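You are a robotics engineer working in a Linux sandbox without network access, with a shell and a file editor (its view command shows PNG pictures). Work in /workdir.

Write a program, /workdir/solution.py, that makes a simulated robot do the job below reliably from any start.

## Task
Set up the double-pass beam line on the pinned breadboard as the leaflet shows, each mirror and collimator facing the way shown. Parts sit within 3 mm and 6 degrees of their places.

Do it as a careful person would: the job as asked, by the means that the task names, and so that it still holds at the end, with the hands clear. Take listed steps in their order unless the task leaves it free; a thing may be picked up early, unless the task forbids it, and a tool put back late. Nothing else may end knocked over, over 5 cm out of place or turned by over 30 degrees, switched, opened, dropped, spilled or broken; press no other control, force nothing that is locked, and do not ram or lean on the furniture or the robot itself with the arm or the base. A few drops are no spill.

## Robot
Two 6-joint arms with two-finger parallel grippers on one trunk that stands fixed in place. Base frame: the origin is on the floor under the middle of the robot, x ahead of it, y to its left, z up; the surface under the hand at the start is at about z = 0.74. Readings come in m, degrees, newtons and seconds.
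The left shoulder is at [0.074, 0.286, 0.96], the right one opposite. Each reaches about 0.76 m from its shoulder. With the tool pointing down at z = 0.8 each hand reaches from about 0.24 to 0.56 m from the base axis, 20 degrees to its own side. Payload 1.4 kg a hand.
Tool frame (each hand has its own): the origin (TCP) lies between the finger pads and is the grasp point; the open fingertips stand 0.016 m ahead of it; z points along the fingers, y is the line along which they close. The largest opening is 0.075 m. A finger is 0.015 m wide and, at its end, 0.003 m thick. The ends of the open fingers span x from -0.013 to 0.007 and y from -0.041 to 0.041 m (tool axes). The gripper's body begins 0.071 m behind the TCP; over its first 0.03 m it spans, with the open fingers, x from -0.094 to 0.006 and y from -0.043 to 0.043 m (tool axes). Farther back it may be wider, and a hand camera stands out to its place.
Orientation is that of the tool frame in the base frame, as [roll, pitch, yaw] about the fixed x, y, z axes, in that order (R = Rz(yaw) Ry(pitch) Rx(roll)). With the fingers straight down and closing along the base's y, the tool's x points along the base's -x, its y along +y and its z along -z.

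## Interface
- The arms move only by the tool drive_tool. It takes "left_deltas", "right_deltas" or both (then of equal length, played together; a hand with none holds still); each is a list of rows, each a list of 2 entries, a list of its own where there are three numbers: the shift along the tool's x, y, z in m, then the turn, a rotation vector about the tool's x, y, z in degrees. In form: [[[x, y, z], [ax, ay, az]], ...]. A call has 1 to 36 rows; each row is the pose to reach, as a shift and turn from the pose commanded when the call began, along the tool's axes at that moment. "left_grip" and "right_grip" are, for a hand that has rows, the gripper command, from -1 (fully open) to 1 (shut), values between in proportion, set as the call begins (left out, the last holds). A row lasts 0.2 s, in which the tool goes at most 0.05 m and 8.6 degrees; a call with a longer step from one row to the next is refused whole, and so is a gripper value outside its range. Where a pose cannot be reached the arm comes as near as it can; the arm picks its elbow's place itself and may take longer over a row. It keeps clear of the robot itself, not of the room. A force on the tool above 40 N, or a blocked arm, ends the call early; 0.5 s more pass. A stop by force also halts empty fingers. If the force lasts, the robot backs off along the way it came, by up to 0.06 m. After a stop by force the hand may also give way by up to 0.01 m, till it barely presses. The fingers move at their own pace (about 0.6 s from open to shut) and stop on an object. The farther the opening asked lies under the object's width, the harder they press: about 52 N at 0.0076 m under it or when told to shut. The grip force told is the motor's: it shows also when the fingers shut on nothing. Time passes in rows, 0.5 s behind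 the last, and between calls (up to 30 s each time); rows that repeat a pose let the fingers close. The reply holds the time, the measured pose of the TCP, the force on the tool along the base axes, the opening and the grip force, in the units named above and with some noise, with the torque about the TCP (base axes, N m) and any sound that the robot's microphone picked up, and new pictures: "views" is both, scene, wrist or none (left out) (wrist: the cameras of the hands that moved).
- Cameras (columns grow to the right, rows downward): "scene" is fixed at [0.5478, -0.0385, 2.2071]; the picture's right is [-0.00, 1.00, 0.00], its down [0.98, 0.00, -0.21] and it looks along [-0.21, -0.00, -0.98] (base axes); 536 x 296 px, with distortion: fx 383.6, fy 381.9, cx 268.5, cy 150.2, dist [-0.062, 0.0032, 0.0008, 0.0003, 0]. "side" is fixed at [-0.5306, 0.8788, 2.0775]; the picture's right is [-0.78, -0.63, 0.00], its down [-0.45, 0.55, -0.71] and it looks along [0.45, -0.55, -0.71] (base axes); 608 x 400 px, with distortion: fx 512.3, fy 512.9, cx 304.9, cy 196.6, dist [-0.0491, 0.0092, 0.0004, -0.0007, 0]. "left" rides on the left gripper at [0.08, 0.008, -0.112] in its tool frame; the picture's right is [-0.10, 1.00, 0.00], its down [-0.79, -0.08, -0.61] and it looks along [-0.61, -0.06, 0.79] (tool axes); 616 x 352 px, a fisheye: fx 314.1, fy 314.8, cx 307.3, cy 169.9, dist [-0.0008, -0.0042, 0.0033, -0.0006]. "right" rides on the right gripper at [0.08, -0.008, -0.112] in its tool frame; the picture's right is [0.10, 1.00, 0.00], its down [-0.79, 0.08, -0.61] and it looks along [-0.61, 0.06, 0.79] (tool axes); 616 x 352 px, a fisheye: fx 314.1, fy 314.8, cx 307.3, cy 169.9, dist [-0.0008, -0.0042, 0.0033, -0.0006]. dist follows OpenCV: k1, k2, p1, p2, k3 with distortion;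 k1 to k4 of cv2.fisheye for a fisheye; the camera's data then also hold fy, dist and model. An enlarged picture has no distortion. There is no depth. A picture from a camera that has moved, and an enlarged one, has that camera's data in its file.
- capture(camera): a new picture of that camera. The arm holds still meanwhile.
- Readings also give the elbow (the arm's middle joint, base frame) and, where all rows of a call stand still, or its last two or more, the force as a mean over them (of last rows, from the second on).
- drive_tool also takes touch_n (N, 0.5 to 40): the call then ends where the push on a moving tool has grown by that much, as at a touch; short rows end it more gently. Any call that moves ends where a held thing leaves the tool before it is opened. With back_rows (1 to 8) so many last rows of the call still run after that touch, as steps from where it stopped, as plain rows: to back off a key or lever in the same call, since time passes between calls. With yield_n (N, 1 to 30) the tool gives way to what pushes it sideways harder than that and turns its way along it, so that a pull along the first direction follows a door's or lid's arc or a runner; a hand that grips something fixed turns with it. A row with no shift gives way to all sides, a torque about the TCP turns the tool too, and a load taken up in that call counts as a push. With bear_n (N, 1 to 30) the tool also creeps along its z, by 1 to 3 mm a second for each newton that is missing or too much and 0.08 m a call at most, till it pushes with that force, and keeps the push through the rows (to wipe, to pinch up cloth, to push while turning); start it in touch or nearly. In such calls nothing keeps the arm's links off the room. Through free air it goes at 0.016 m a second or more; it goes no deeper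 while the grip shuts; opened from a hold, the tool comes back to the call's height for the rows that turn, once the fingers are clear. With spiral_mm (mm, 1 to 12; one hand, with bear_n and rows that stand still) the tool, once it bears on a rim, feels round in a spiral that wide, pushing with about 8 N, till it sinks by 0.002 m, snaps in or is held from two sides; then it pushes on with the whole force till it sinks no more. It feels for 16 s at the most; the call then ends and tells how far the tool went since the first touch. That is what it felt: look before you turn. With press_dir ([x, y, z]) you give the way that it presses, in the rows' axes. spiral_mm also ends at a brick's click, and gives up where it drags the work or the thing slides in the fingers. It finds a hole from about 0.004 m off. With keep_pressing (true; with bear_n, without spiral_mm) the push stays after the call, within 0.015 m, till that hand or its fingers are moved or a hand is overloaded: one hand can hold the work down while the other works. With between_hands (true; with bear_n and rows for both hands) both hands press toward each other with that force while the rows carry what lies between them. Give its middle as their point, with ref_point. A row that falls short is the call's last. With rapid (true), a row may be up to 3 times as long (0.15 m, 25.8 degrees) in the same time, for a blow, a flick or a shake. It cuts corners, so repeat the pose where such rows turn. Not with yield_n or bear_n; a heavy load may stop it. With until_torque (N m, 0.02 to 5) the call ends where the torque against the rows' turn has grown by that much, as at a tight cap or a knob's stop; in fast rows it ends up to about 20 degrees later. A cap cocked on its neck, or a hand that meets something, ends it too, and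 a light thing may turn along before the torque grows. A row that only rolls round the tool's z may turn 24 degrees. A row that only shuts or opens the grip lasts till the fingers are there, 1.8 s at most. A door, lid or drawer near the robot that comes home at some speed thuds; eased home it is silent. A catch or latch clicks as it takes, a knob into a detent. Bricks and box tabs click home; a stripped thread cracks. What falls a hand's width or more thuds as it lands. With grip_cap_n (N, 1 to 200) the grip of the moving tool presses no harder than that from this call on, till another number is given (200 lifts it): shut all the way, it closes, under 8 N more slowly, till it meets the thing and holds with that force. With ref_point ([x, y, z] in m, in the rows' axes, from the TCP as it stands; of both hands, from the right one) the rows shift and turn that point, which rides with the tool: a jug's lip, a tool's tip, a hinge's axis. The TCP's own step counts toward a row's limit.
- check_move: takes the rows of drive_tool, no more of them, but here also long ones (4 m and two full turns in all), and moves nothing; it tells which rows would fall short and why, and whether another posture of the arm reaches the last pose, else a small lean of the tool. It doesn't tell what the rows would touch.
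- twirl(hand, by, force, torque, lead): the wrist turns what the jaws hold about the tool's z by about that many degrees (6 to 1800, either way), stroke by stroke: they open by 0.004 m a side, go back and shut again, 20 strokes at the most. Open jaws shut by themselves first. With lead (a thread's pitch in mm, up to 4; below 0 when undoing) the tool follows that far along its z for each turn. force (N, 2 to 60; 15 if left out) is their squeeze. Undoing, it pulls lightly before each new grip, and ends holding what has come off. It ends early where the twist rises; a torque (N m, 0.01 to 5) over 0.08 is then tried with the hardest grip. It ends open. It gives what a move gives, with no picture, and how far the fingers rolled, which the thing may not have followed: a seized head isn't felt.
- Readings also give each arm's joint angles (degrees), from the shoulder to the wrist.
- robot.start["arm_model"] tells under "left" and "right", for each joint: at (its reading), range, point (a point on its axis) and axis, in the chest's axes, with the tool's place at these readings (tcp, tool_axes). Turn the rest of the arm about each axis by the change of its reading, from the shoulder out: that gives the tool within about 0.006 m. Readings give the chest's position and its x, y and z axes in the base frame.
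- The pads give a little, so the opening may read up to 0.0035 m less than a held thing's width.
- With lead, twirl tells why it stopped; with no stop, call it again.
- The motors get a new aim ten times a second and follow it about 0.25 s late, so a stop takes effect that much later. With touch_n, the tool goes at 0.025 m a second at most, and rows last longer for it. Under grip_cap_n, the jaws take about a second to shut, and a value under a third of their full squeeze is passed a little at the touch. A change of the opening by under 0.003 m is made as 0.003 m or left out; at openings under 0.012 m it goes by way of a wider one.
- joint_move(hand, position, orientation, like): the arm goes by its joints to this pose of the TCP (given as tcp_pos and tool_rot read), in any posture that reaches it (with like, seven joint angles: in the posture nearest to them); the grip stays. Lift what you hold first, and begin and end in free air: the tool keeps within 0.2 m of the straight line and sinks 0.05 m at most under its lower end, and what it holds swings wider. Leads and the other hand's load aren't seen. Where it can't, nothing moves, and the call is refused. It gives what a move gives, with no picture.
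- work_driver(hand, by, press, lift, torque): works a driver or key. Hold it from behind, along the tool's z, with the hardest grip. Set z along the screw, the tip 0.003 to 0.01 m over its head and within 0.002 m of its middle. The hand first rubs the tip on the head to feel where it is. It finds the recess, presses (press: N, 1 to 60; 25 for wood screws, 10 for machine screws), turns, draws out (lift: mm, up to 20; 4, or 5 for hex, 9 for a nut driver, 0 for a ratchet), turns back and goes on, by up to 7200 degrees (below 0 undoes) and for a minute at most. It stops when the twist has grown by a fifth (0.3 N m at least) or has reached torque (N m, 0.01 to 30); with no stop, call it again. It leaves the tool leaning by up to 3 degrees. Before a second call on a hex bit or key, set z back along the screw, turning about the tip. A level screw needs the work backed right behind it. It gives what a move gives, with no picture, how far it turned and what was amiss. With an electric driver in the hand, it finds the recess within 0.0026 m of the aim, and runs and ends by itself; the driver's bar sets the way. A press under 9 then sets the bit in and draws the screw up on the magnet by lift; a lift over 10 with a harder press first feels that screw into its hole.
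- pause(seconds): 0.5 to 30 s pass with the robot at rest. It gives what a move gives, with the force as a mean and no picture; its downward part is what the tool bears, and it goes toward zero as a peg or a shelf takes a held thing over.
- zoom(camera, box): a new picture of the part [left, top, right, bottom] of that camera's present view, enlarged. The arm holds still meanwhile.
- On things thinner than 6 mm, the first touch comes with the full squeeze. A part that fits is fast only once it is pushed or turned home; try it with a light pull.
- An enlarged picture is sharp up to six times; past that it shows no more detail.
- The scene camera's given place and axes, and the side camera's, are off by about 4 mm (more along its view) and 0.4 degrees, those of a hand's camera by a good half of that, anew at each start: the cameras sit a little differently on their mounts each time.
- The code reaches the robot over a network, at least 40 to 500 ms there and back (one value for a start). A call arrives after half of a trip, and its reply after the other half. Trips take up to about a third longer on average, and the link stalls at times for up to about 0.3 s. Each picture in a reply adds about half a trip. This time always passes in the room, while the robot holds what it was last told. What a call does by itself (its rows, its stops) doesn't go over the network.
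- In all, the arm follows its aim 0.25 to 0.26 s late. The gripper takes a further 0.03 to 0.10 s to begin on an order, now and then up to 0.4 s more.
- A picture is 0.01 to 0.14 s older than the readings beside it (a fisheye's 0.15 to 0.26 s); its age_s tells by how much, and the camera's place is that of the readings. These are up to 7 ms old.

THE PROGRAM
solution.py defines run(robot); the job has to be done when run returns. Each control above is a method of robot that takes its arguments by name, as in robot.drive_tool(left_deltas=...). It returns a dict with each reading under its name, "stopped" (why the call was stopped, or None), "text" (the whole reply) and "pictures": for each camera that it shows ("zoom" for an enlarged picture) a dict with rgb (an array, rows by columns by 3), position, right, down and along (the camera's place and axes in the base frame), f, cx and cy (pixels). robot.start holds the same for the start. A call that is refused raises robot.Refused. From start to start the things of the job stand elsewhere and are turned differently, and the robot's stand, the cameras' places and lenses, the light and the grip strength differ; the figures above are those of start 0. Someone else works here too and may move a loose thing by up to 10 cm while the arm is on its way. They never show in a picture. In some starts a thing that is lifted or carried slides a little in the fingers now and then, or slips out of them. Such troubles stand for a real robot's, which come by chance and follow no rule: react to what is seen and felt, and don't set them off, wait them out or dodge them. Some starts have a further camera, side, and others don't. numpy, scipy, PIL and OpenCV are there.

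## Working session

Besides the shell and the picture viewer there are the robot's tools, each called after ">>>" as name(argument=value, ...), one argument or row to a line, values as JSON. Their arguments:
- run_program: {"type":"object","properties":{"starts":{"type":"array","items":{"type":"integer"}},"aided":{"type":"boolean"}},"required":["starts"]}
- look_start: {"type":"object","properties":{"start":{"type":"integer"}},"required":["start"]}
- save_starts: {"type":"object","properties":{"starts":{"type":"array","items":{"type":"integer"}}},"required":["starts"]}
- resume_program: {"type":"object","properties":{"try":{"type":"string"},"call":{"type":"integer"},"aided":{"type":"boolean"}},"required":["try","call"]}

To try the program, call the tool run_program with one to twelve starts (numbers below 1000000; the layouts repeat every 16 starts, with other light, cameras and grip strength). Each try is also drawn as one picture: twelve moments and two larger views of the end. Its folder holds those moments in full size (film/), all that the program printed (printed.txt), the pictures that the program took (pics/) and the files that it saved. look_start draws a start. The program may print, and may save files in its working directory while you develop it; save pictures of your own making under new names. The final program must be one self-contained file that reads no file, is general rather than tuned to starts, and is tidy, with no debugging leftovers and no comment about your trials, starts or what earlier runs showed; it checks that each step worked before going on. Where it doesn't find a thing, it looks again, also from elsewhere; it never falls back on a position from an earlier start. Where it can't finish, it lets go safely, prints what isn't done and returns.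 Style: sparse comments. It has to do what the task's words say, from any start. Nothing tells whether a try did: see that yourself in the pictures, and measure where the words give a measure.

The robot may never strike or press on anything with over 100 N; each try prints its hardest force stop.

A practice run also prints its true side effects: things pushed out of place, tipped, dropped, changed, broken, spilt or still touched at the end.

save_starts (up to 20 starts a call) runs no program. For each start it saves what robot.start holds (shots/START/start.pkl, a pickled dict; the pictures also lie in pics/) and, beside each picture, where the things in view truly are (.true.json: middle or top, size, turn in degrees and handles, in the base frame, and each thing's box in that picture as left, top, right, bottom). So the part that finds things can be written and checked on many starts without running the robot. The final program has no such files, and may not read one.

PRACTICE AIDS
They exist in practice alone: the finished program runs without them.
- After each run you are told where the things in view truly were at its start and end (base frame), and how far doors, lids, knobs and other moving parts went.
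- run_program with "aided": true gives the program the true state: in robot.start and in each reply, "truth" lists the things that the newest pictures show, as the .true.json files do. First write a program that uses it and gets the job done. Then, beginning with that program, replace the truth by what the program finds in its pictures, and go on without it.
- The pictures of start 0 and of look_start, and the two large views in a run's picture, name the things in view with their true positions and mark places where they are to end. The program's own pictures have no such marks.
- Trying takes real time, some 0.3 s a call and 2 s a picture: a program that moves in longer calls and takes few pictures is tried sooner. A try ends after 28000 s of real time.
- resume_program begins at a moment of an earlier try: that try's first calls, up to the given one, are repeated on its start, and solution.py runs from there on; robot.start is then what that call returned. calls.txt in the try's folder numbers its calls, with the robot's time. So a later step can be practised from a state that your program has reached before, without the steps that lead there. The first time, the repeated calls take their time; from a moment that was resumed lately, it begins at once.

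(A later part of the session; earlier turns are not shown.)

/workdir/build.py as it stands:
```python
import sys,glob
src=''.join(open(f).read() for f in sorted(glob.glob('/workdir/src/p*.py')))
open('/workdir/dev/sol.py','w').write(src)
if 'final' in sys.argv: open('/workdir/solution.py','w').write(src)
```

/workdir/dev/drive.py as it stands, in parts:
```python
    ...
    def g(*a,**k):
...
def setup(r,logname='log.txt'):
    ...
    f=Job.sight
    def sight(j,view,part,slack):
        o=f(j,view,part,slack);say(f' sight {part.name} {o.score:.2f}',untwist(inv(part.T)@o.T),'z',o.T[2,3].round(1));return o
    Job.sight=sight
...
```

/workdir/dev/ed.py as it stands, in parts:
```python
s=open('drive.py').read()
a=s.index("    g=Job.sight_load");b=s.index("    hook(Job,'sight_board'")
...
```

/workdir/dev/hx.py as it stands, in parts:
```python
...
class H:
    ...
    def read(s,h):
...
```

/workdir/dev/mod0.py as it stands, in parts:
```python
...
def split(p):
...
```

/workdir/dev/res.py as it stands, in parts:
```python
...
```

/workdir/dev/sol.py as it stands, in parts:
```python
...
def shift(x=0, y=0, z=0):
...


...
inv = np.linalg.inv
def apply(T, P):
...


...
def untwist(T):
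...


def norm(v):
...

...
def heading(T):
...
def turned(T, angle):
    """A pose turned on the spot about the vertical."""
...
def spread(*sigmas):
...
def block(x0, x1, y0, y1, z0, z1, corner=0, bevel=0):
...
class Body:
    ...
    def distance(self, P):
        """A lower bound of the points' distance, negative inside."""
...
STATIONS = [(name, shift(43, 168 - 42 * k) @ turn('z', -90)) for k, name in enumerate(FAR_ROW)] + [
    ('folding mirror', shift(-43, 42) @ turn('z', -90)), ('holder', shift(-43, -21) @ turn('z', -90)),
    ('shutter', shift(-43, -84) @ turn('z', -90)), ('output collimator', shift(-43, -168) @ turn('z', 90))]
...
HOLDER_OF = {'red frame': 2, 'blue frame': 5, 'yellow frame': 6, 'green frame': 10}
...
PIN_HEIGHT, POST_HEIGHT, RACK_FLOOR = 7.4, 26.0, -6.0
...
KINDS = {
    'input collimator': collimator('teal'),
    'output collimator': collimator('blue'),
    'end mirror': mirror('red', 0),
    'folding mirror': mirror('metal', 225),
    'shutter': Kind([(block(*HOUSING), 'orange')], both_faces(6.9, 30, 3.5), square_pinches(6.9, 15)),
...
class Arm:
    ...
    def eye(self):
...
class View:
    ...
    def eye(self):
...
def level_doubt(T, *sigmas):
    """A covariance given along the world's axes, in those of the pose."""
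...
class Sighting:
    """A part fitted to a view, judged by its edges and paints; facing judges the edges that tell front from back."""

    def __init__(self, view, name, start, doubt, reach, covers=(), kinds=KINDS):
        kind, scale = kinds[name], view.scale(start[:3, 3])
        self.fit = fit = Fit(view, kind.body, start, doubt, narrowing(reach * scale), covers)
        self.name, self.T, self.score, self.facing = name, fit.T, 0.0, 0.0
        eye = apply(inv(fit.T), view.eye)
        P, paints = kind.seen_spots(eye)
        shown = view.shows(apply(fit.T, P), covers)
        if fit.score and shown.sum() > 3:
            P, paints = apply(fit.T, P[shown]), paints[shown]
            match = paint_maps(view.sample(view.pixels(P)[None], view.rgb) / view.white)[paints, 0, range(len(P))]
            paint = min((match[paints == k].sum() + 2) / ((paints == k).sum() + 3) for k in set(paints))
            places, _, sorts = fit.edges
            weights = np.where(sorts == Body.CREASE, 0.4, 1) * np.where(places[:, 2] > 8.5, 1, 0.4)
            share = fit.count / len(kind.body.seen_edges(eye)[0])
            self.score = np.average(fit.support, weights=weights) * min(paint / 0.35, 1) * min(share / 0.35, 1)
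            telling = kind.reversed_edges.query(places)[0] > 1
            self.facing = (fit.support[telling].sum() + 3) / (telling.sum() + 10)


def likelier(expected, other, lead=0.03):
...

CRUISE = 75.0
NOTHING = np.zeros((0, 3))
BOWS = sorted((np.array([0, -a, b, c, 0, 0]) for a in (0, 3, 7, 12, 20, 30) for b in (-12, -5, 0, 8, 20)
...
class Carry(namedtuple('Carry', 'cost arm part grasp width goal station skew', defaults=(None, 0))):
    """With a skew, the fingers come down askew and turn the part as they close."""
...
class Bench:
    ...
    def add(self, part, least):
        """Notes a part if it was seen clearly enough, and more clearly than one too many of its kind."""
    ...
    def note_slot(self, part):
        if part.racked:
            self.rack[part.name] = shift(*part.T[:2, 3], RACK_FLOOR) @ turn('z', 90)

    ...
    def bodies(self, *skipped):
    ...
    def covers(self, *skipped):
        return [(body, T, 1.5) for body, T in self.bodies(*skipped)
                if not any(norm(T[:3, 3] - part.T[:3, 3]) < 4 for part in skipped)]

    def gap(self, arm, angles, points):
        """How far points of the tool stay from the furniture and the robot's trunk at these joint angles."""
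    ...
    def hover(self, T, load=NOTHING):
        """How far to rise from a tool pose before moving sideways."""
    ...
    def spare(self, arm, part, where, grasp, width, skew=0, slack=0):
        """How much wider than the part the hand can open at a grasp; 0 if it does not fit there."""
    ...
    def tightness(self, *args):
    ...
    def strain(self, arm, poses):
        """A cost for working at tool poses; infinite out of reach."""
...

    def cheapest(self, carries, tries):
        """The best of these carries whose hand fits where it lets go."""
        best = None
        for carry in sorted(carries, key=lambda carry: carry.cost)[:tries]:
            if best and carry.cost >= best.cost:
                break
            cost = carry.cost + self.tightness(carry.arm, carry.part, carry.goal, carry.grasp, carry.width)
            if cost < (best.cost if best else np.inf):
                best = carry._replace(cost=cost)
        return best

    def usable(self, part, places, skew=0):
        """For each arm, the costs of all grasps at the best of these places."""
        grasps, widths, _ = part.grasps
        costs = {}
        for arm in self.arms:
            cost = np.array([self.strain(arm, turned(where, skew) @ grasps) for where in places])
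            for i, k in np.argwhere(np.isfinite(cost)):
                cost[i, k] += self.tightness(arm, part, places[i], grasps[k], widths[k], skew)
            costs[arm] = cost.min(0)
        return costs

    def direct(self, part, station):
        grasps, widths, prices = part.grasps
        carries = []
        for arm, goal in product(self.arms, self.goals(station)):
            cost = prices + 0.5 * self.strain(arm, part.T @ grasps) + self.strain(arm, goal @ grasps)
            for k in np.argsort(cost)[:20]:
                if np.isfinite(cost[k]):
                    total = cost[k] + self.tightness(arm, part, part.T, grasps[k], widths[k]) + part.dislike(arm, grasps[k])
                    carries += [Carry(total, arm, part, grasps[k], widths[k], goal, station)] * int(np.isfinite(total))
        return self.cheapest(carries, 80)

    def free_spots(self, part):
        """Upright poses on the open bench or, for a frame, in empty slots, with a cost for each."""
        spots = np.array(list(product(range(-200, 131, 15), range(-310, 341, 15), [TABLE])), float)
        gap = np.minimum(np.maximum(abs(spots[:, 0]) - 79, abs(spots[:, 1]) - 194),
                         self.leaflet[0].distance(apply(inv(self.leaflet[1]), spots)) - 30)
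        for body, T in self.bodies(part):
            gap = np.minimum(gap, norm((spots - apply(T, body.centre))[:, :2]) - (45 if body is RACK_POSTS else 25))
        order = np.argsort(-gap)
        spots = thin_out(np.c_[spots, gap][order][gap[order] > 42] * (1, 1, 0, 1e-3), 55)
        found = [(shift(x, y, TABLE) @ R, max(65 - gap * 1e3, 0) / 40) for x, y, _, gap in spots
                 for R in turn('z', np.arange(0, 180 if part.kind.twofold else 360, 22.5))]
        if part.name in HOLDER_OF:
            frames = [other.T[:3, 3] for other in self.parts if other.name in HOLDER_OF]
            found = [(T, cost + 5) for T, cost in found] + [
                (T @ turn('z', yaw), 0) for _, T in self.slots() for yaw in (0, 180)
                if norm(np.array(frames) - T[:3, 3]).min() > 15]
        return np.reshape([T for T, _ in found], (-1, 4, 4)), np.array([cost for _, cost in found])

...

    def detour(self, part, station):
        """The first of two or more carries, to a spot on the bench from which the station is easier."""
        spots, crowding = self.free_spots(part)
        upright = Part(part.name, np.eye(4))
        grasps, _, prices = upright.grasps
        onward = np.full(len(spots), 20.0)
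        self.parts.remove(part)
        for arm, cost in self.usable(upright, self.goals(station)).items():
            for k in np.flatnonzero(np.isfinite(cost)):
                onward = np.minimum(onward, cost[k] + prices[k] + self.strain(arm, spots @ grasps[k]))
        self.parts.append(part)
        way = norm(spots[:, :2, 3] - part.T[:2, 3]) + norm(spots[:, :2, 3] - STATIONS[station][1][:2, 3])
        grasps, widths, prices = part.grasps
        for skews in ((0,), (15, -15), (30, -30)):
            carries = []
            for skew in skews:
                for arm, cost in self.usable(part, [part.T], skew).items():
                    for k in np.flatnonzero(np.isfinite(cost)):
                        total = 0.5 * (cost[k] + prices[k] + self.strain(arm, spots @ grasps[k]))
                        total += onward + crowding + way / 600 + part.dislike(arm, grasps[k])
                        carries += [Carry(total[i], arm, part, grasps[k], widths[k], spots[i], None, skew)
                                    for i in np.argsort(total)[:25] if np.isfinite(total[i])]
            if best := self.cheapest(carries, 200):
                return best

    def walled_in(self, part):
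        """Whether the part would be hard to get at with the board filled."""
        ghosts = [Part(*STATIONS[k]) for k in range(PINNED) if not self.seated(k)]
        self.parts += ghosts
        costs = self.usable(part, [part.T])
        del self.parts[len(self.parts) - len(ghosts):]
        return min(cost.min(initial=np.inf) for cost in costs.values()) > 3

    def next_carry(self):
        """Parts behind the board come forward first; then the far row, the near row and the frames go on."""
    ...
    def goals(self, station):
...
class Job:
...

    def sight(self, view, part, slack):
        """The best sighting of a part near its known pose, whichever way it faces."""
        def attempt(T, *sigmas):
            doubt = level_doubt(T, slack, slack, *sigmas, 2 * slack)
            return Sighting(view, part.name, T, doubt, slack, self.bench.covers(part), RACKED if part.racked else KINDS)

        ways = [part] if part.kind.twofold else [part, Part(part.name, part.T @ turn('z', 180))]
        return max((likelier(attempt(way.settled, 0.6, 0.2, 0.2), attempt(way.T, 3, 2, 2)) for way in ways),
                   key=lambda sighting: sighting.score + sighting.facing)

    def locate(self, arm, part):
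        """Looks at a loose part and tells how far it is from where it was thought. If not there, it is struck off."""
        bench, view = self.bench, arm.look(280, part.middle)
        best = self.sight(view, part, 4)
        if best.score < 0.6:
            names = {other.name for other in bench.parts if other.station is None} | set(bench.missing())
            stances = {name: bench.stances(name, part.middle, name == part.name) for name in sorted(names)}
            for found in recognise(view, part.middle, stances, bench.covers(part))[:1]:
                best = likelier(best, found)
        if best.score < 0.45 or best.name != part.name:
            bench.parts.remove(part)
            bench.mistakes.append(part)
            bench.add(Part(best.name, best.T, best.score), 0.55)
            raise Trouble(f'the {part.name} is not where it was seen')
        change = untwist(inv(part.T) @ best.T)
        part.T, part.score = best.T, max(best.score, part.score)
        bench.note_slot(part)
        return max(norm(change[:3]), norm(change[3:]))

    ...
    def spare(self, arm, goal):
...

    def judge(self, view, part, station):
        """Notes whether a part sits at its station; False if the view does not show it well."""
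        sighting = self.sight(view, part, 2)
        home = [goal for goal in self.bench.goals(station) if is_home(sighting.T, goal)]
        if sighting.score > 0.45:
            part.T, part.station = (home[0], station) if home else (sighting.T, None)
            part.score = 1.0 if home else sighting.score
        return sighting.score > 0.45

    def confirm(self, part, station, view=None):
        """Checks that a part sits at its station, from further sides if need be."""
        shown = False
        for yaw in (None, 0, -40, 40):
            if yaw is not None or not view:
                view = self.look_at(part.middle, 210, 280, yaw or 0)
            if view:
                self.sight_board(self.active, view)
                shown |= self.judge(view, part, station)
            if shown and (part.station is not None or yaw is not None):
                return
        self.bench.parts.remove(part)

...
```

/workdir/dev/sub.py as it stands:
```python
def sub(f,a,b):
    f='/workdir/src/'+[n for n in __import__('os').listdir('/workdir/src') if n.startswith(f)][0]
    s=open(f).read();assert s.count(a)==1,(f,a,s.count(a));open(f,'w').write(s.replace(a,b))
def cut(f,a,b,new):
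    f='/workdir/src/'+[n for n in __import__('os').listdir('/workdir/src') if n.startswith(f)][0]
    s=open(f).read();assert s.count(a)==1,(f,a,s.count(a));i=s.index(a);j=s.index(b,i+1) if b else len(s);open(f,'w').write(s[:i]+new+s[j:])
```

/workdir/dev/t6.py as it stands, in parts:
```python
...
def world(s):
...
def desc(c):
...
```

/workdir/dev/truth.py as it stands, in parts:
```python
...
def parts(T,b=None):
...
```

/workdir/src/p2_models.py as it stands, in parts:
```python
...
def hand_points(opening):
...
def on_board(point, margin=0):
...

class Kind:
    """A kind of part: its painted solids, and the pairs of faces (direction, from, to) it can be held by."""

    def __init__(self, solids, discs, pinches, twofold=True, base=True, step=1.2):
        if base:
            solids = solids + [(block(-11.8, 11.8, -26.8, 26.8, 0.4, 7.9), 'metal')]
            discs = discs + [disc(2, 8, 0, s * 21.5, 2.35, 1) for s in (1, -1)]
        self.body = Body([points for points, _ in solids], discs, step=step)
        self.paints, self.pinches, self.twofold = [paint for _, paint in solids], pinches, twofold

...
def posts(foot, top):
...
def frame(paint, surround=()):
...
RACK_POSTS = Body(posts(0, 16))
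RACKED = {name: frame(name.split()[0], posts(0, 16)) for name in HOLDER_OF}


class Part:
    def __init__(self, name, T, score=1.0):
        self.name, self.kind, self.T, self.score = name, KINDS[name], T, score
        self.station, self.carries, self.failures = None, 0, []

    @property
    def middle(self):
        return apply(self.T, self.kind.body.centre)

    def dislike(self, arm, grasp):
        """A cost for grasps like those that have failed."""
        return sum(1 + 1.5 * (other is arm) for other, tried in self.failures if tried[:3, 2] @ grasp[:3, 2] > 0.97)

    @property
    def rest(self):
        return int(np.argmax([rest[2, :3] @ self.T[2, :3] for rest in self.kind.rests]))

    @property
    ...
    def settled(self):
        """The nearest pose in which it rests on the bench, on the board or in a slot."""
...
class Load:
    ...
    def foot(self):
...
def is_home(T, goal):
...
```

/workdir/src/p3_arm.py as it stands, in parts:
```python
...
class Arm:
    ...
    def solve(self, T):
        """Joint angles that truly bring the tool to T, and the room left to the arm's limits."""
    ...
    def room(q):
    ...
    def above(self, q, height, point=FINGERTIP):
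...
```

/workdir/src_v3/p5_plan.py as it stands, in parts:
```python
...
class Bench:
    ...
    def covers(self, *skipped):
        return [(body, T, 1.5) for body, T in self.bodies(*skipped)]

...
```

```bash
cd /workdir; cut -c1-150 runs/023_start44/log.txt | grep -v "home_in\|reach mm\|board None" | head -150
```

```text
[0 5s] 
== CARRY red fram>13 r c0.4 tilt20/20 w6 room97/31
[3 13s]  sight red frame 0.85 [ 0.22 -0.8  -0.28  0.05  0.36  0.17] z -6.4
[6 17s]  sight red frame 0.86 [ 0.48 -0.12 -0.38  0.01  0.03 -0.1 ] z -6.7
[9 21s]  grip 0 -> 4.9
[12 29s]  load 0.96 [-0.3, -0.4, 0.1, -0.0, 0.0, 0.0]  
[15 34s]  load 0.93 [-0.2, -0.4, 0.1, 0.1, 0.0, -0.0]  
[15 34s]  off goal [-4.56  6.07 35.89  1.63  1.17 -0.08] corr [-0.49  0.77 -0.06]
[18 40s]  load 0.81 [-0.1, -0.2, -0.1, -0.4, 0.0, 0.1]  
[18 40s]  off goal [-1.01  2.02 30.3   0.39  0.66 -0.11] corr [ 0.38  0.37 -0.03]
[20 51s]  shake [-0.63  0.2  -1.08]
[22 53s]  load 0.81 [-0.1, -0.2, -0.1, -0.4, 0.0, 0.1]  UNSEEN
[22 54s]  off goal [ 0.07 -1.    0.99 -1.19 -0.42  0.28] corr [-0.71 -0.28 -0.05]
[22 54s]  PRESS True
[23 55s]  grip 18 -> 17.9
[26 59s]  sight red frame 0.95 [ 0.13 -0.33  0.23 -0.01  0.02 -0.11] z 8.2
[26 59s]  JUDGE red frame 13 13 True
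[26 61s] 
== CARRY yellow f>15 r c0.4 tilt10/10 w6 room84/66
[29 66s]  sight yellow frame 0.80 [ 0.38 -0.5   0.1   0.48  0.46  1.46] z -6.1
[32 69s]  sight yellow frame 0.81 [ 0.37  0.25 -0.08  0.01  0.2   0.03] z -6.2
[35 73s]  grip 0 -> 4.9
[38 80s]  load 0.99 [0.0, -0.4, 0.1, 0.0, 0.1, -0.0]  
[41 86s]  load 0.80 [0.1, -0.2, 0.0, -0.2, 0.1, 0.0]  
[41 86s]  off goal [-1.13  5.17 32.59  1.32  0.37 -0.16] corr [ 0.93 -0.63  0.01]
[45 94s]  load 0.93 [-0.1, -0.4, 0.2, 0.1, 0.0, -0.0]  
[45 94s]  off goal [-1.62  2.71 32.53  0.76  0.43 -0.14] corr [ 0.6  -0.31  0.01]
[47 105s]  shake [-1.24 -0.56 -0.84]
[49 107s]  load 0.93 [-0.1, -0.4, 0.2, 0.1, 0.0, -0.0]  UNSEEN
[49 108s]  off goal [ 0.13 -0.42  0.34 -1.59 -0.5   0.19] corr [ 0.72  0.44 -0.01]
[49 108s]  PRESS True
[50 109s]  grip 18 -> 17.9
[53 113s]  sight yellow frame 0.89 [-0.63 -1.64 -0.31 -0.   -0.04 -0.03] z 7.7
[53 113s]  JUDGE yellow frame 15 15 True
[53 114s] 
== CARRY green fr>16 r c0.4 tilt10/10 w6 room87/76
[56 118s]  sight green frame 0.83 [ 1.26 -0.41  0.1   0.36  0.15  1.33] z -6.0
[59 122s]  sight green frame 0.83 [ 0.24  0.3  -0.19  0.05  0.03  0.06] z -6.2
[63 127s]  grip 0 -> 4.9
[66 135s]  load 0.94 [0.1, -0.4, -0.0, 0.0, 0.1, -0.0]  
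[69 141s]  load 0.80 [0.3, -0.3, -0.3, -0.2, 0.1, -0.0]  
[69 141s]  off goal [-1.6   3.6  33.26  1.09  0.75 -0.09] corr [ 0.75 -0.32 -0.03]
[72 149s]  load 0.79 [0.3, -0.4, -0.3, -0.0, 0.1, -0.0]  
[72 149s]  off goal [-1.43  2.43 33.58  0.88  0.55 -0.06] corr [ 1.16 -0.56 -0.03]
[74 161s]  shake [ -1.49  -0.36 -11.47]
[75 167s]  shake [-1.32 -0.08  0.58]
[77 170s]  load 0.79 [0.3, -0.4, -0.3, -0.0, 0.1, -0.0]  UNSEEN
[77 170s]  off goal [ 0.18 -1.29  1.37 -1.71 -1.25  0.58] corr [ 0.93 -0.66 -0.01]
[77 170s]  PRESS True
[78 171s]  grip 18 -> 17.9
[81 175s]  sight green frame 0.87 [ 0.72 -2.3   2.27 -0.13  0.35  0.51] z 10.3
[81 175s]  JUDGE green frame 16 None True
[83 178s]  sight green frame 0.75 [ 0.05 -0.24  0.8  -0.22  0.09  0.1 ] z 11.1
[83 178s]  JUDGE green frame 16 None True
[83 179s] 
== CARRY green fr>16 r c0.4 tilt10/10 w6 room76/76
[86 183s]  sight green frame 0.80 [-1.11  0.77 -2.59  0.36 -0.44  0.21] z 8.5
[89 187s]  sight green frame 0.82 [ 1.13 -1.93  2.23 -0.83  0.32 -0.41] z 10.7
[92 191s]  grip 0 -> 4.9
[95 198s]  load 0.87 [-0.7, -0.6, -0.0, 0.1, 0.0, -0.0]  
[98 204s]  load 0.81 [-0.5, -0.7, -0.3, 0.2, 0.0, -0.1]  
[98 204s]  off goal [-2.58  3.8  33.64  1.26  0.5  -0.29] corr [-0.02  0.64 -0.02]
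[102 212s]  load 0.79 [-0.5, -0.7, -0.3, 0.2, 0.0, -0.1]  
[102 212s]  off goal [-1.85  3.18 34.36  1.23  0.42 -0.37] corr [-0.44  0.35 -0.04]
[104 224s]  shake [ 1.02  0.55 -0.98]
[106 226s]  load 0.60 [-0.5, -0.5, -0.3, -0.2, 0.0, -0.0]  
[106 226s]  off goal [-0.81  2.12 28.55  0.05  0.17 -0.12] corr [-0.07  0.77 -0.  ]
[106 226s]  PRESS False
[110 234s]  load 0.84 [-0.5, -0.7, -0.4, 0.2, -0.0, -0.1]  
[110 235s]  off goal [-2.71  5.39 35.57  1.74  0.72  0.22] corr [-0.22 -0.39 -0.05]
[116 247s]  load 0.60 [-0.5, -0.6, -0.3, 0.1, 0.0, -0.1]  
[116 248s]  off goal [-0.94  2.24 31.36  0.85 -0.03  0.34] corr [ 0.29 -0.38 -0.02]
[118 258s]  shake [ 1.25  1.1  -1.14]
[120 260s]  load 0.60 [-0.5, -0.4, -0.3, -0.4, 0.0, -0.0]  
[120 260s]  off goal [-1.08  1.69 29.04  0.21  0.03  0.63] corr [ 0.55 -0.82 -0.03]
[120 260s]  PRESS False
[124 268s]  load 0.85 [-0.2, -0.7, -0.2, 0.2, -0.0, -0.1]  
[124 268s]  off goal [-2.51  1.43 33.49  1.13 -0.    0.27] corr [ 0.12 -0.19 -0.03]
[126 272s]  load 0.84 [0.1, -0.8, 0.1, 0.3, -0.0, -0.1]  
[126 272s]  off goal [-2.22  1.61 33.17  1.24 -0.17  0.25] corr [ 0.21  0.02 -0.03]
[128 282s]  shake [ 1.    1.62 -1.02]
[130 284s]  load 0.83 [-0.6, -0.4, -0.3, -0.3, 0.0, 0.0]  
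[130 284s]  off goal [-1.69  0.88 28.93  0.19 -0.32  0.67] corr [ 0.81 -0.72 -0.01]
[130 284s]  PRESS False
[134 292s]  load 0.78 [-0.7, -0.4, -0.2, -0.1, 0.0, -0.0]  
[134 292s]  off goal [ 1.1  -0.78 28.01 -0.1  -0.59 -0.1 ] corr [-0.06  0.81 -0.02]
[137 298s]  load 0.73 [-0.5, -0.6, -0.4, 0.0, 0.0, -0.0]  
[137 298s]  off goal [-0.24  2.88 30.29  0.68 -0.3   0.08] corr [-0.14  0.7  -0.03]
[139 308s]  shake [ 1.25  0.52 -0.96]
[141 310s]  load 0.83 [-0.6, -0.6, -0.5, 0.1, 0.0, -0.1]  
[141 310s]  off goal [ 0.41  3.34 28.64  0.17 -0.61  0.25] corr [ 0.    0.68 -0.  ]
[141 310s]  PRESS False
[145 317s]  load 0.60 [-0.2, -0.6, -0.2, -0.1, -0.0, -0.0]  
[145 317s]  off goal [-0.55  0.39 30.32  0.68  0.42 -0.  ] corr [ 0.28 -0.16 -0.02]
[148 323s]  load 0.78 [-0.5, -0.4, -0.4, -0.2, 0.0, -0.0]  
[148 323s]  off goal [-1.23  0.16 30.65  0.54  0.69  0.06] corr [ 0.27  0.01 -0.01]
[150 334s]  shake [ -2.11   0.26 -11.39]
[151 340s]  shake [-1.9   0.56  2.2 ]
[152 345s]  shake [-1.49 -0.15  1.97]
[154 347s]  load 0.78 [-0.5, -0.4, -0.4, -0.2, 0.0, -0.0]  UNSEEN
[154 348s]  off goal [ 0.2  -2.51  3.25 -1.69 -1.    0.89] corr [ 0.75  0.22 -0.02]
[154 348s]  PRESS True
[155 349s]  grip 18 -> 17.9
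[158 353s]  sight green frame 0.87 [ 0.21 -1.04  0.49  0.02  0.01  0.82] z 8.5
[158 353s]  JUDGE green frame 16 16 True
[158 353s] 
== CARRY blue fra>14 r c0.4 tilt10/10 w6 room80/60
[161 357s]  sight blue frame 0.82 [ 1.51 -1.12  0.01  0.03  0.36 -0.02] z -6.1
[164 360s]  sight blue frame 0.85 [-2.05  0.5  -0.1   0.05 -0.09  0.3 ] z -6.2
[169 366s]  grip 0 -> 4.9
[172 371s]  load 0.98 [-0.0, -0.4, -0.0, 0.0, 0.1, 0.0]  
[175 376s]  load 0.92 [0.0, -0.3, 0.2, 0.1, 0.0, -0.0]  
[175 376s]  off goal [ 0.36  1.67 30.62  0.33 -0.21  0.13] corr [ 1.17 -0.84  0.  ]
[177 379s]  load 0.76 [0.2, -0.2, -0.2, -0.2, 0.0, -0.0]  
[177 379s]  off goal [-0.46  1.21 30.71  0.18  0.21  0.2 ] corr [ 1.54 -0.96  0.02]
[179 388s]  shake [ -1.1   -0.4  -14.45]
[180 394s]  shake [-0.86  0.33 -0.85]
[182 395s]  load 0.76 [0.2, -0.2, -0.2, -0.2, 0.0, -0.0]  UNSEEN
[182 396s]  off goal [-1.91 -2.26  0.45 -1.74 -0.66  0.56] corr [-0.  0.  0.]
[182 396s]  PRESS True
[183 397s]  grip 18 -> 17.9
[186 400s]  sight blue frame 0.70 [ 0.12 -1.64  1.09  0.27 -1.8   0.09] z 9.1
[186 400s]  JUDGE blue frame 14 14 True
[186 400s] 
== CARRY None
[189 409s]  sight input collimator 0.72 [ 0.75  0.15 -0.46 -0.12  0.73 -0.04] z -0.5
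[189 409s]  JUDGE input collimator 0 0 True
[189 409s]  sight isolator 0.65 [ 0.4   0.1   0.2   0.18 -0.02  0.24] z 0.2
[189 409s]  sight holder 0.55 [-0.32 -0.16  0.3   0.   -0.08 -0.21] z 0.3
[189 409s]  sight red frame 0.79 [ 0.73  0.5  -0.09  0.01  0.07  0.37] z 7.9
[191 412s]  sight splitter 0.74 [-0.59 -0.26  0.74 -0.02 -0.01 -0.49] z 0.7
[191 412s]  JUDGE splitter 3 3 True
[191 412s]  sight modulator 0.62 [ 0.91 -0.17  1.14 -0.47 -1.18 -0.91] z 1.1
[191 412s]  sight holder 0.64 [ 0.22  0.35  0.57 -0.01  0.08  0.03] z 0.6
[191 412s]  sight blue frame 0.85 [ 0.43  0.61  0.18  0.   -0.    0.23] z 8.2
[195 422s]  sight holder 0.90 [ 0.19 -0.59  0.39 -0.03 -0.01  0.05] z 0.4
[195 422s]  JUDGE holder 6 6 True
[195 422s]  sight iris 0.71 [ 0.16  0.2  -0.02  0.   -0.12 -0.15] z -0.0
[195 422s]  sight end mirror 0.61 [-0.08 -0.   -0.16  0.   -0.18 -0.55] z -0.2
[199 432s]  sight folding mirror 0.61 [ 1.14  0.14  0.01  0.28 -0.09 -0.02] z 0.0
[199 432s]  JUDGE folding mirror 9 9 True
[199 432s]  sight holder 0.58 [-0.73  0.58  0.56  0.06 -0.02  0.03] z 0.6
[199 432s]  sight yellow frame 0.85 [ 1.02 -0.55 -0.15 -0.03  0.03 -0.72] z 7.9
[199 432s]  sight green frame 0.75 [ 1.06 -0.15  0.05 -0.    0.01  0.94] z 8.1
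[203 441s]  sight shutter 0.83 [ 0.72  0.55  0.07 -0.05 -0.02  0.29] z 0.1
[203 441s]  JUDGE shutter 11 11 True
[203 441s]  sight output collimator 0.73 [ 0.91 -0.06 -0.43 -0.11  0.04  0.02] z -0.4
[203 441s] INSPECTED undone []
[204 445s] end; robot time 422
```

View /workdir/runs/023_start44/film.png

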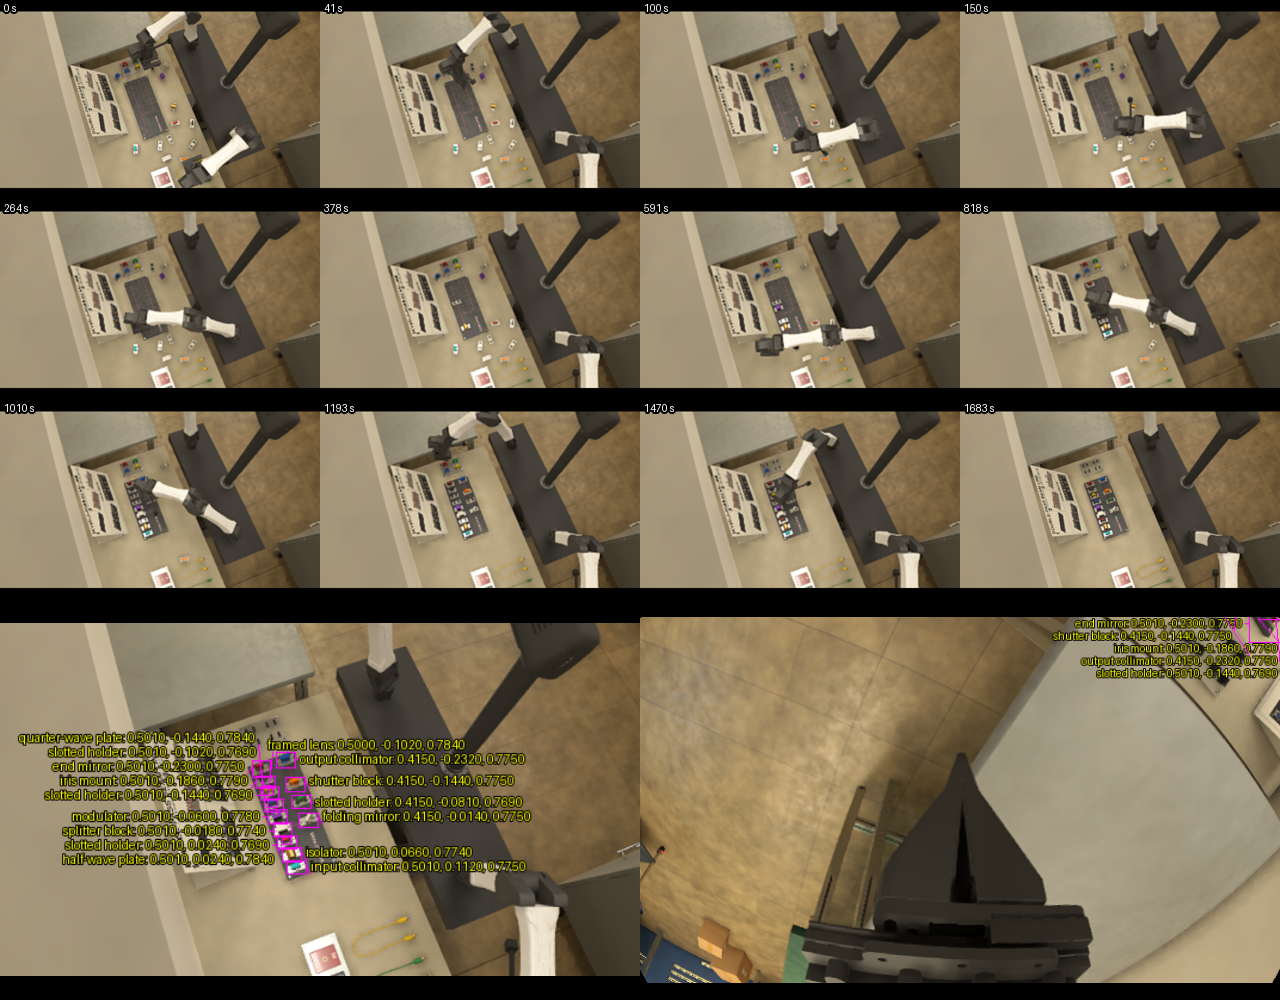

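```bash
cd /workdir; cat solution.py; ls runs | tail -5; ls runs/023_start44 runs/023_start44/film; cat runs/023_start44/printed.txt | tail; pgrep -af python | head
```

```text
import sys; sys.path.insert(0,'/workdir/dev')
import drive
def run(robot):
    t=robot.start['clock']
    drive.resume(robot,*min([(1180,'020_start44',506),(2007,'020_start37',852),(1362,'020_start40',611)],key=lambda x:abs(x[0]-t))[1:])
020_start40
020_start44
021_start37
022_start37
023_start44
runs/023_start44:
calls.pkl
calls.txt
film
film.png
from.txt
log.txt
pics
printed.txt
sol.py
solution.py

runs/023_start44/film:
00_0s.png
01_41s.png
02_100s.png
03_150s.png
04_264s.png
05_378s.png
06_591s.png
07_818s.png
08_1010s.png
09_1193s.png
10_1470s.png
11_1683s.png
```

```bash
cd /workdir/dev && export OMP_NUM_THREADS=1 OPENBLAS_NUM_THREADS=1 && python3 - <<'E'
from sub import *
cut('p2',"RACKED = {","\n\n\nclass Part",'''# A frame together with the slot that it stands in, by the height of its foot.
SLOTTED = {(name, level): frame(name.split()[0], surround) for name in HOLDER_OF for level, surround in (
    (RACK_FLOOR, posts(0, 16)), (8, posts(0, POST_HEIGHT) + [BASE - (0, 0, 8)]))}''')
sub('p2',"(block(-11.8, 11.8, -26.8, 26.8, 0.4, 7.9), 'metal')","(BASE, 'metal')")
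sub('p2',"class Kind:","BASE = block(-11.8, 11.8, -26.8, 26.8, 0.4, 7.9)\n\n\nclass Kind:")
cut('p2',"    @property\n    def racked","    @property\n    def settled",'''    @property
    def with_slot(self):
        """How it looks together with the slot that it stands in; None if it stands in none."""
        return SLOTTED.get((self.name, round(self.settled[2, 3]))) if self.T[2, 2] > 0.95 else None

''')
sub('p5',"        if part.racked:\n","        if part.with_slot and not on_board(part.middle):\n")
cut('p5',"        return [(body, T, 1.5) for body, T in self.bodies(*skipped)\n","\n\n    def gap","        return [(body, T, 1.5) for body, T in self.bodies(*skipped)]")
sub('p4b',"""covers=(), kinds=KINDS):
        kind, scale = kinds[name], view""","""covers=(), kind=None):
        kind, scale = kind or KINDS[name], view""")
cut('p7',"    def sight(self","        ways = [part]",'''    def sight(self, view, part, slack, with_slot=None):
        """The best sighting of a part near its known pose, whichever way it faces."""
        def attempt(T, *sigmas):
            return Sighting(view, part.name, T, level_doubt(T, slack, slack, *sigmas, 2 * slack), slack, covers, with_slot)

        covers = [c for c in self.bench.covers(part) if not with_slot or norm((c[1] - part.T)[:2, 3]) > 10]
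''')
sub('p7',"best = self.sight(view, part, 4)","best = self.sight(view, part, 4, part.with_slot)")
cut('p7',"    def judge(self","    def confirm(",'''    def sight_seat(self, view, part, station):
        """A sighting of a part near its station and, if it sits there, its pose by the plan."""
        sighting = self.sight(view, part, 2)
        goal = min(self.bench.goals(station), key=lambda goal: norm(untwist(inv(goal) @ sighting.T)[3:]))
        if norm(untwist(inv(goal) @ sighting.T)[3:]) < 20:
            seated = Sighting(view, part.name, goal, spread(0.4, 0.4, 0.3, 0.3, 0.3, 0.5), 1.5, self.bench.covers(part))
            sighting = sighting if is_home(sighting.T, goal) else likelier(seated, sighting, 0.1)
        return sighting, goal if is_home(sighting.T, goal) else None

    def judge(self, view, part, station):
        """Notes whether a part sits at its station; False if the view does not show it well."""
        sighting, home = self.sight_seat(view, part, station)
        if sighting.score > 0.45:
            part.T, part.station, part.score = (sighting.T, None, sighting.score) if home is None else (home, station, 1.0)
        return sighting.score > 0.45

''')
sub('p7',"""                sighting = self.sight(view, part, 2)
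                if sighting.score > 0.55 and is_home(sighting.T, part.T):""","""                sighting, home = self.sight_seat(view, part, part.station)
                if sighting.score > 0.55 and home is not None:""")
s=open('drive.py').read().replace("def sight(j,view,part,slack):\n        o=f(j,view,part,slack)","def sight(j,view,part,slack,*a):\n        o=f(j,view,part,slack,*a)");open('drive.py','w').write(s)
s=open('dump.py').read().replace("def sight(j,view,part,slack):\n        o=f(j,view,part,slack)","def sight(j,view,part,slack,*a):\n        o=f(j,view,part,slack,*a)");open('dump.py','w').write(s)
E
cd .. && python3 build.py && cd dev && python3 - <<'E'
from t6 import *
w,b=world(2);print(b,untwist(w.leaflet[1]))
for n in range(14):
    c=w.next_carry();print(desc(c),(c.part.T[:2,3]).round(),'->',c.goal[:2,3].round())
    if c.part.name=='modulator' and c.part.carries>=1: break
    c.part.T=c.goal;c.part.station=c.station;c.part.carries+=1
p=c.part;up=Part(p.name,np.eye(4));g,wd,pr=up.grasps;w.parts.remove(p)
for arm in w.arms:
  for goal in w.goals(4):
    st=w.strain(arm,goal@g)
    for k in np.flatnonzero(np.isfinite(st)):
        T=goal@g[k];q,room=arm.solve(T);top=arm.above(q,w.hover(T)+15)
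        print(arm.name,wd[k],'tilt',round(np.degrees(np.arccos(-T[2,2]))),'z',T[:3,2],'strain %.1f room %.0f top %.0f'%(st[k],room,arm.room(top)),'spare',w.spare(arm,up,goal,g[k],wd[k]),'gap',w.gap(arm,np.array([q,top]),hand_points(round(wd[k]+8))))
E
```

```text
[558.3 -10.  752. ] [164.   0. -10.   0.   0.  -8.]
isolator>1 l c0.6 tilt25/25 w28 room56/28 [-169.  -23.] -> [ 43. 126.]
iris>7 r c0.6 tilt25/25 w7 room82/36 [-202.   46.] -> [  43. -126.]
holder>6 r c1.0 tilt30/30 w14 room74/22 [-112.   75.] -> [ 43. -84.]
holder>2 l c1.0 tilt35/35 w14 room47/57 [-139.  227.] -> [43. 84.]
holder>5 r c1.0 tilt35/35 w14 room52/47 [-159.  153.] -> [ 43. -42.]
splitter>3 l c1.7 tilt35/35 w24 room38/24 [-223.  182.] -> [43. 42.]
input co>None l c2.3 tilt40/40 w30 room14/64 [147. 273.] -> [ 10. 260.]
input co>0 l c0.6 tilt20/20 w14 room56/28 [ 10. 260.] -> [ 43. 168.]
modulato>None r c2.9 tilt30/30 w30 room62/46 [-162. -345.] -> [-185. -310.]
modulato>None r c2.5 tilt10/10 w24 room70/71 [-185. -310.] -> [-185. -310.]
right 23.8 tilt 35 z [ 0.57  0.   -0.82] strain 0.8 room 18 top 18 spare 16 gap [18.21 81.91]
right 23.8 tilt 40 z [ 0.64  0.   -0.77] strain 0.6 room 37 top 37 spare 16 gap [17.37 81.94]
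right 23.8 tilt 45 z [ 0.71  0.   -0.71] strain 0.9 room 55 top 55 spare 16 gap [16.54 81.98]
right 23.8 tilt 50 z [ 0.77  0.   -0.64] strain 1.7 room 67 top 67 spare 16 gap [15.07 82.05]
right 23.8 tilt 55 z [ 0.82 -0.   -0.57] strain 2.6 room 63 top 63 spare 16 gap [14.32 82.11]
right 23.8 tilt 60 z [ 0.87  0.   -0.5 ] strain 3.6 room 60 top 60 spare 16 gap [19.17 77.63]
right 23.8 tilt 35 z [ 0.57 -0.   -0.82] strain 0.8 room 18 top 18 spare 16 gap [18.21 81.91]
right 23.8 tilt 40 z [ 0.64 -0.   -0.77] strain 0.6 room 37 top 37 spare 16 gap [17.37 81.94]
right 23.8 tilt 45 z [ 0.71  0.   -0.71] strain 0.9 room 55 top 55 spare 16 gap [16.54 81.98]
right 23.8 tilt 50 z [ 0.77 -0.   -0.64] strain 1.7 room 67 top 67 spare 16 gap [15.07 82.05]
right 23.8 tilt 55 z [ 0.82  0.   -0.57] strain 2.6 room 63 top 63 spare 16 gap [14.32 82.11]
right 23.8 tilt 60 z [ 0.87 -0.   -0.5 ] strain 3.6 room 60 top 60 spare 16 gap [19.17 77.63]
left 23.8 tilt 35 z [ 0.57  0.   -0.82] strain 2.1 room 7 top 7 spare 16 gap [18.21 81.9 ]
left 23.8 tilt 40 z [ 0.64  0.   -0.77] strain 0.6 room 25 top 25 spare 16 gap [17.37 81.93]
left 23.8 tilt 45 z [ 0.71  0.   -0.71] strain 0.8 room 43 top 43 spare 16 gap [16.54 81.98]
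left 23.8 tilt 50 z [ 0.77  0.   -0.64] strain 1.7 room 59 top 59 spare 16 gap [15.07 82.04]
left 23.8 tilt 55 z [ 0.82 -0.   -0.57] strain 2.5 room 61 top 61 spare 16 gap [14.32 82.14]
left 23.8 tilt 60 z [ 0.87  0.   -0.5 ] strain 3.5 room 57 top 57 spare 16 gap [19.17 77.77]
left 23.8 tilt 35 z [ 0.57 -0.   -0.82] strain 2.1 room 7 top 7 spare 16 gap [18.21 81.9 ]
left 23.8 tilt 40 z [ 0.64 -0.   -0.77] strain 0.6 room 25 top 25 spare 16 gap [17.37 81.93]
left 23.8 tilt 45 z [ 0.71  0.   -0.71] strain 0.8 room 43 top 43 spare 16 gap [16.54 81.98]
left 23.8 tilt 50 z [ 0.77 -0.   -0.64] strain 1.7 room 59 top 59 spare 16 gap [15.07 82.04]
left 23.8 tilt 55 z [ 0.82  0.   -0.57] strain 2.5 room 61 top 61 spare 16 gap [14.32 82.14]
left 23.8 tilt 60 z [ 0.87 -0.   -0.5 ] strain 3.5 room 57 top 57 spare 16 gap [19.17 77.77]
```

```bash
cd /workdir/dev && export OMP_NUM_THREADS=1 OPENBLAS_NUM_THREADS=1 && python3 - <<'E'
from sub import *
cut('p5',"    def cheapest(self","    def usable(","")
cut('p5',"    def direct(self","    def free_spots(",'''    def direct(self, part, station):
        """The best carry straight to the station, or None."""
        grasps, widths, prices = part.grasps
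        best = None
        for arm, goal in product(self.arms, self.goals(station)):
            costs = prices + 0.5 * self.strain(arm, part.T @ grasps) + self.strain(arm, goal @ grasps)
            for k in np.argsort(costs)[:20]:
                cost, limit = costs[k] + part.dislike(arm, grasps[k]), best.cost if best else np.inf
                for where in (part.T, goal):
                    if cost < limit:
                        cost += self.tightness(arm, part, where, grasps[k], widths[k])
                if cost < limit:
                    best = Carry(cost, arm, part, grasps[k], widths[k], goal, station)
        return best

''')
cut('p5',"    def detour(self","    def walled_in(",'''    def onward(self, part, station, spots):
        """For upright spots: lower bounds of the cost of carrying on to the station, and a function for the true one."""
        upright = Part(part.name, np.eye(4))
        grasps, widths, prices = upright.grasps
        self.parts.remove(part)
        ways = [(costs[k] + prices[k] + self.strain(arm, spots @ grasps[k]), arm, k)
                for arm, costs in self.usable(upright, self.goals(station)).items() for k in np.flatnonzero(costs < HOPELESS)]
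        self.parts.append(part)

        def true_cost(i):
            best = HOPELESS
            for costs, arm, k in sorted(ways, key=lambda way: way[0][i]):
                if costs[i] < best:
                    best = min(best, costs[i] + self.tightness(arm, part, spots[i], grasps[k], widths[k]))
            return best

        return np.min([np.full(len(spots), HOPELESS)] + [costs for costs, *_ in ways], 0), true_cost

    def detour(self, part, station):
        """The first of two or more carries, to a spot from which the station is easier; or None."""
        spots, crowding = self.free_spots(part)
        bounds, true_cost = self.onward(part, station, spots)
        way = norm(spots[:, :2, 3] - part.T[:2, 3]) + norm(spots[:, :2, 3] - STATIONS[station][1][:2, 3])
        grasps, widths, prices = part.grasps
        for skews in ((0,), (15, -15), (30, -30)):
            picks = [(costs[k] + prices[k], arm, k, skew) for skew in skews
                     for arm, costs in self.usable(part, [part.T], skew).items() for k in np.flatnonzero(costs < HOPELESS)]
            if not picks or not len(spots):
                continue
            totals = np.array([0.5 * (cost + self.strain(arm, spots @ grasps[k])) + part.dislike(arm, grasps[k])
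                               for cost, arm, k, _ in picks]) + bounds + crowding + way / 600
            checked = set()
            while np.isfinite(totals.min()) and len(checked) < 1500:
                n, i = np.unravel_index(totals.argmin(), totals.shape)
                _, arm, k, skew = picks[n]
                if i not in checked:
                    totals[:, i] += true_cost(i) - bounds[i]
                    checked.add(i)
                elif (n, i) not in checked:
                    totals[n, i] += self.tightness(arm, part, spots[i], grasps[k], widths[k])
                    checked.add((n, i))
                else:
                    return Carry(totals[n, i], arm, part, grasps[k], widths[k], spots[i], None, skew)

''')
sub('p5',"CRUISE = 75.0\n","CRUISE, HOPELESS = 75.0, 20.0\n")
E
cd .. && python3 build.py && cd dev && cat > t30.py <<'E'
"""planner with random joint offsets and one part moved"""
from t6 import *
for seed in range(int(sys.argv[1]),int(sys.argv[2])):
    s=seed%16;w,b=world(s);rng=np.random.default_rng(seed);t=time.time();n=0;out=[]
    if seed>15:
        for a in w.arms: a.cal[:6]=rng.normal(0,1.7,6)
        p=w.parts[rng.choice([i for i,p in enumerate(w.parts) if p.name not in HOLDER_OF])]
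        for _ in range(50):
            a=rng.uniform(0,6.3);T=turned(shift(*rng.uniform(30,100)*np.array([np.cos(a),np.sin(a)]))@p.T,rng.uniform(-30,30))
            if not on_board(T[:3,3],35) and all(norm((o.T-T)[:2,3])>62 for o in w.parts if o is not p) and -345<T[1,3]<385 and T[0,3]+b[0]>215 and w.leaflet[0].distance(apply(inv(w.leaflet[1]),T[:3,3]))>35: p.T=T;break
    while c:=w.next_carry():
        n+=1
        if c.cost>4: out.append(desc(c))
        c.part.T=c.goal;c.part.station=c.station;c.part.carries+=1
    print(seed,s,n,round(time.time()-t),'s','; '.join(out)[:200],'LEFT'*any(p.station is None for p in w.parts),[(p.name,(p.T[:2,3]+b[:2]).round().tolist(),round(heading(p.T))) for p in w.parts if p.station is None] or '',flush=True)
E
(python3 t30.py 0 16 > o1.txt 2>&1 &); timeout 560 python3 t30.py 16 48 > o2.txt 2>&1; cat o1.txt o2.txt
```

```text
0 0 20 22 s   
1 1 19 10 s   
2 2 20 6 s   
3 3 17 7 s   
4 4 17 6 s   
5 5 22 13 s   
6 6 20 5 s isolator>None l c4.9 tilt55/55 w28 room15/39 skew-15; end mirr>None l c5.2 tilt10/10 w28 room68/31; red fram>13 r c4.4 tilt50/50 w6 room95/11  
7 7 17 9 s   
8 8 21 9 s end mirr>None l c4.1 tilt10/10 w28 room53/89  
9 9 21 6 s input co>None l c5.2 tilt60/60 w30 room18/30  
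10 10 19 20 s   
11 11 19 8 s   
12 12 17 9 s   
13 13 18 11 s   
14 14 18 10 s   
15 15 18 5 s   
16 0 19 19 s   
17 1 19 8 s   
18 2 20 5 s   
19 3 17 6 s   
20 4 17 5 s   
21 5 21 11 s   
22 6 20 5 s isolator>None l c4.9 tilt55/55 w28 room16/40 skew-15; end mirr>None l c5.1 tilt10/10 w28 room66/28  
23 7 17 10 s   
24 8 21 9 s end mirr>None l c4.1 tilt10/10 w28 room55/88  
25 9 21 7 s input co>None l c6.3 tilt60/60 w30 room14/15  
26 10 20 45 s   
27 11 19 8 s   
28 12 17 11 s   
29 13 18 10 s   
30 14 18 14 s   
31 15 17 5 s   
32 0 20 13 s   
33 1 19 9 s   
34 2 21 6 s   
35 3 17 7 s   
36 4 17 5 s   
37 5 22 11 s   
38 6 20 5 s isolator>None l c5.6 tilt55/55 w28 room15/42 skew-15; end mirr>None l c5.2 tilt10/10 w28 room71/61; red fram>13 r c4.9 tilt50/50 w6 room93/10  
39 7 17 8 s   
40 8 21 9 s end mirr>None l c4.1 tilt10/10 w28 room53/86  
41 9 21 5 s input co>None l c4.4 tilt60/60 w30 room19/20  
42 10 19 26 s   
43 11 19 8 s   
44 12 17 10 s   
45 13 18 10 s   
46 14 18 13 s   
47 15 18 6 s   
```

```bash
cd /workdir && printf "import sys; sys.path.insert(0,'/workdir/dev')\nfrom drive import run\n" > solution.py && (nohup sh -c 'for i in $(seq 1 200); do free -m | sed -n 2p; uptime; sleep 30; done' > /tmp/mem.txt 2>&1 &)
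```

```text
(no output)
```

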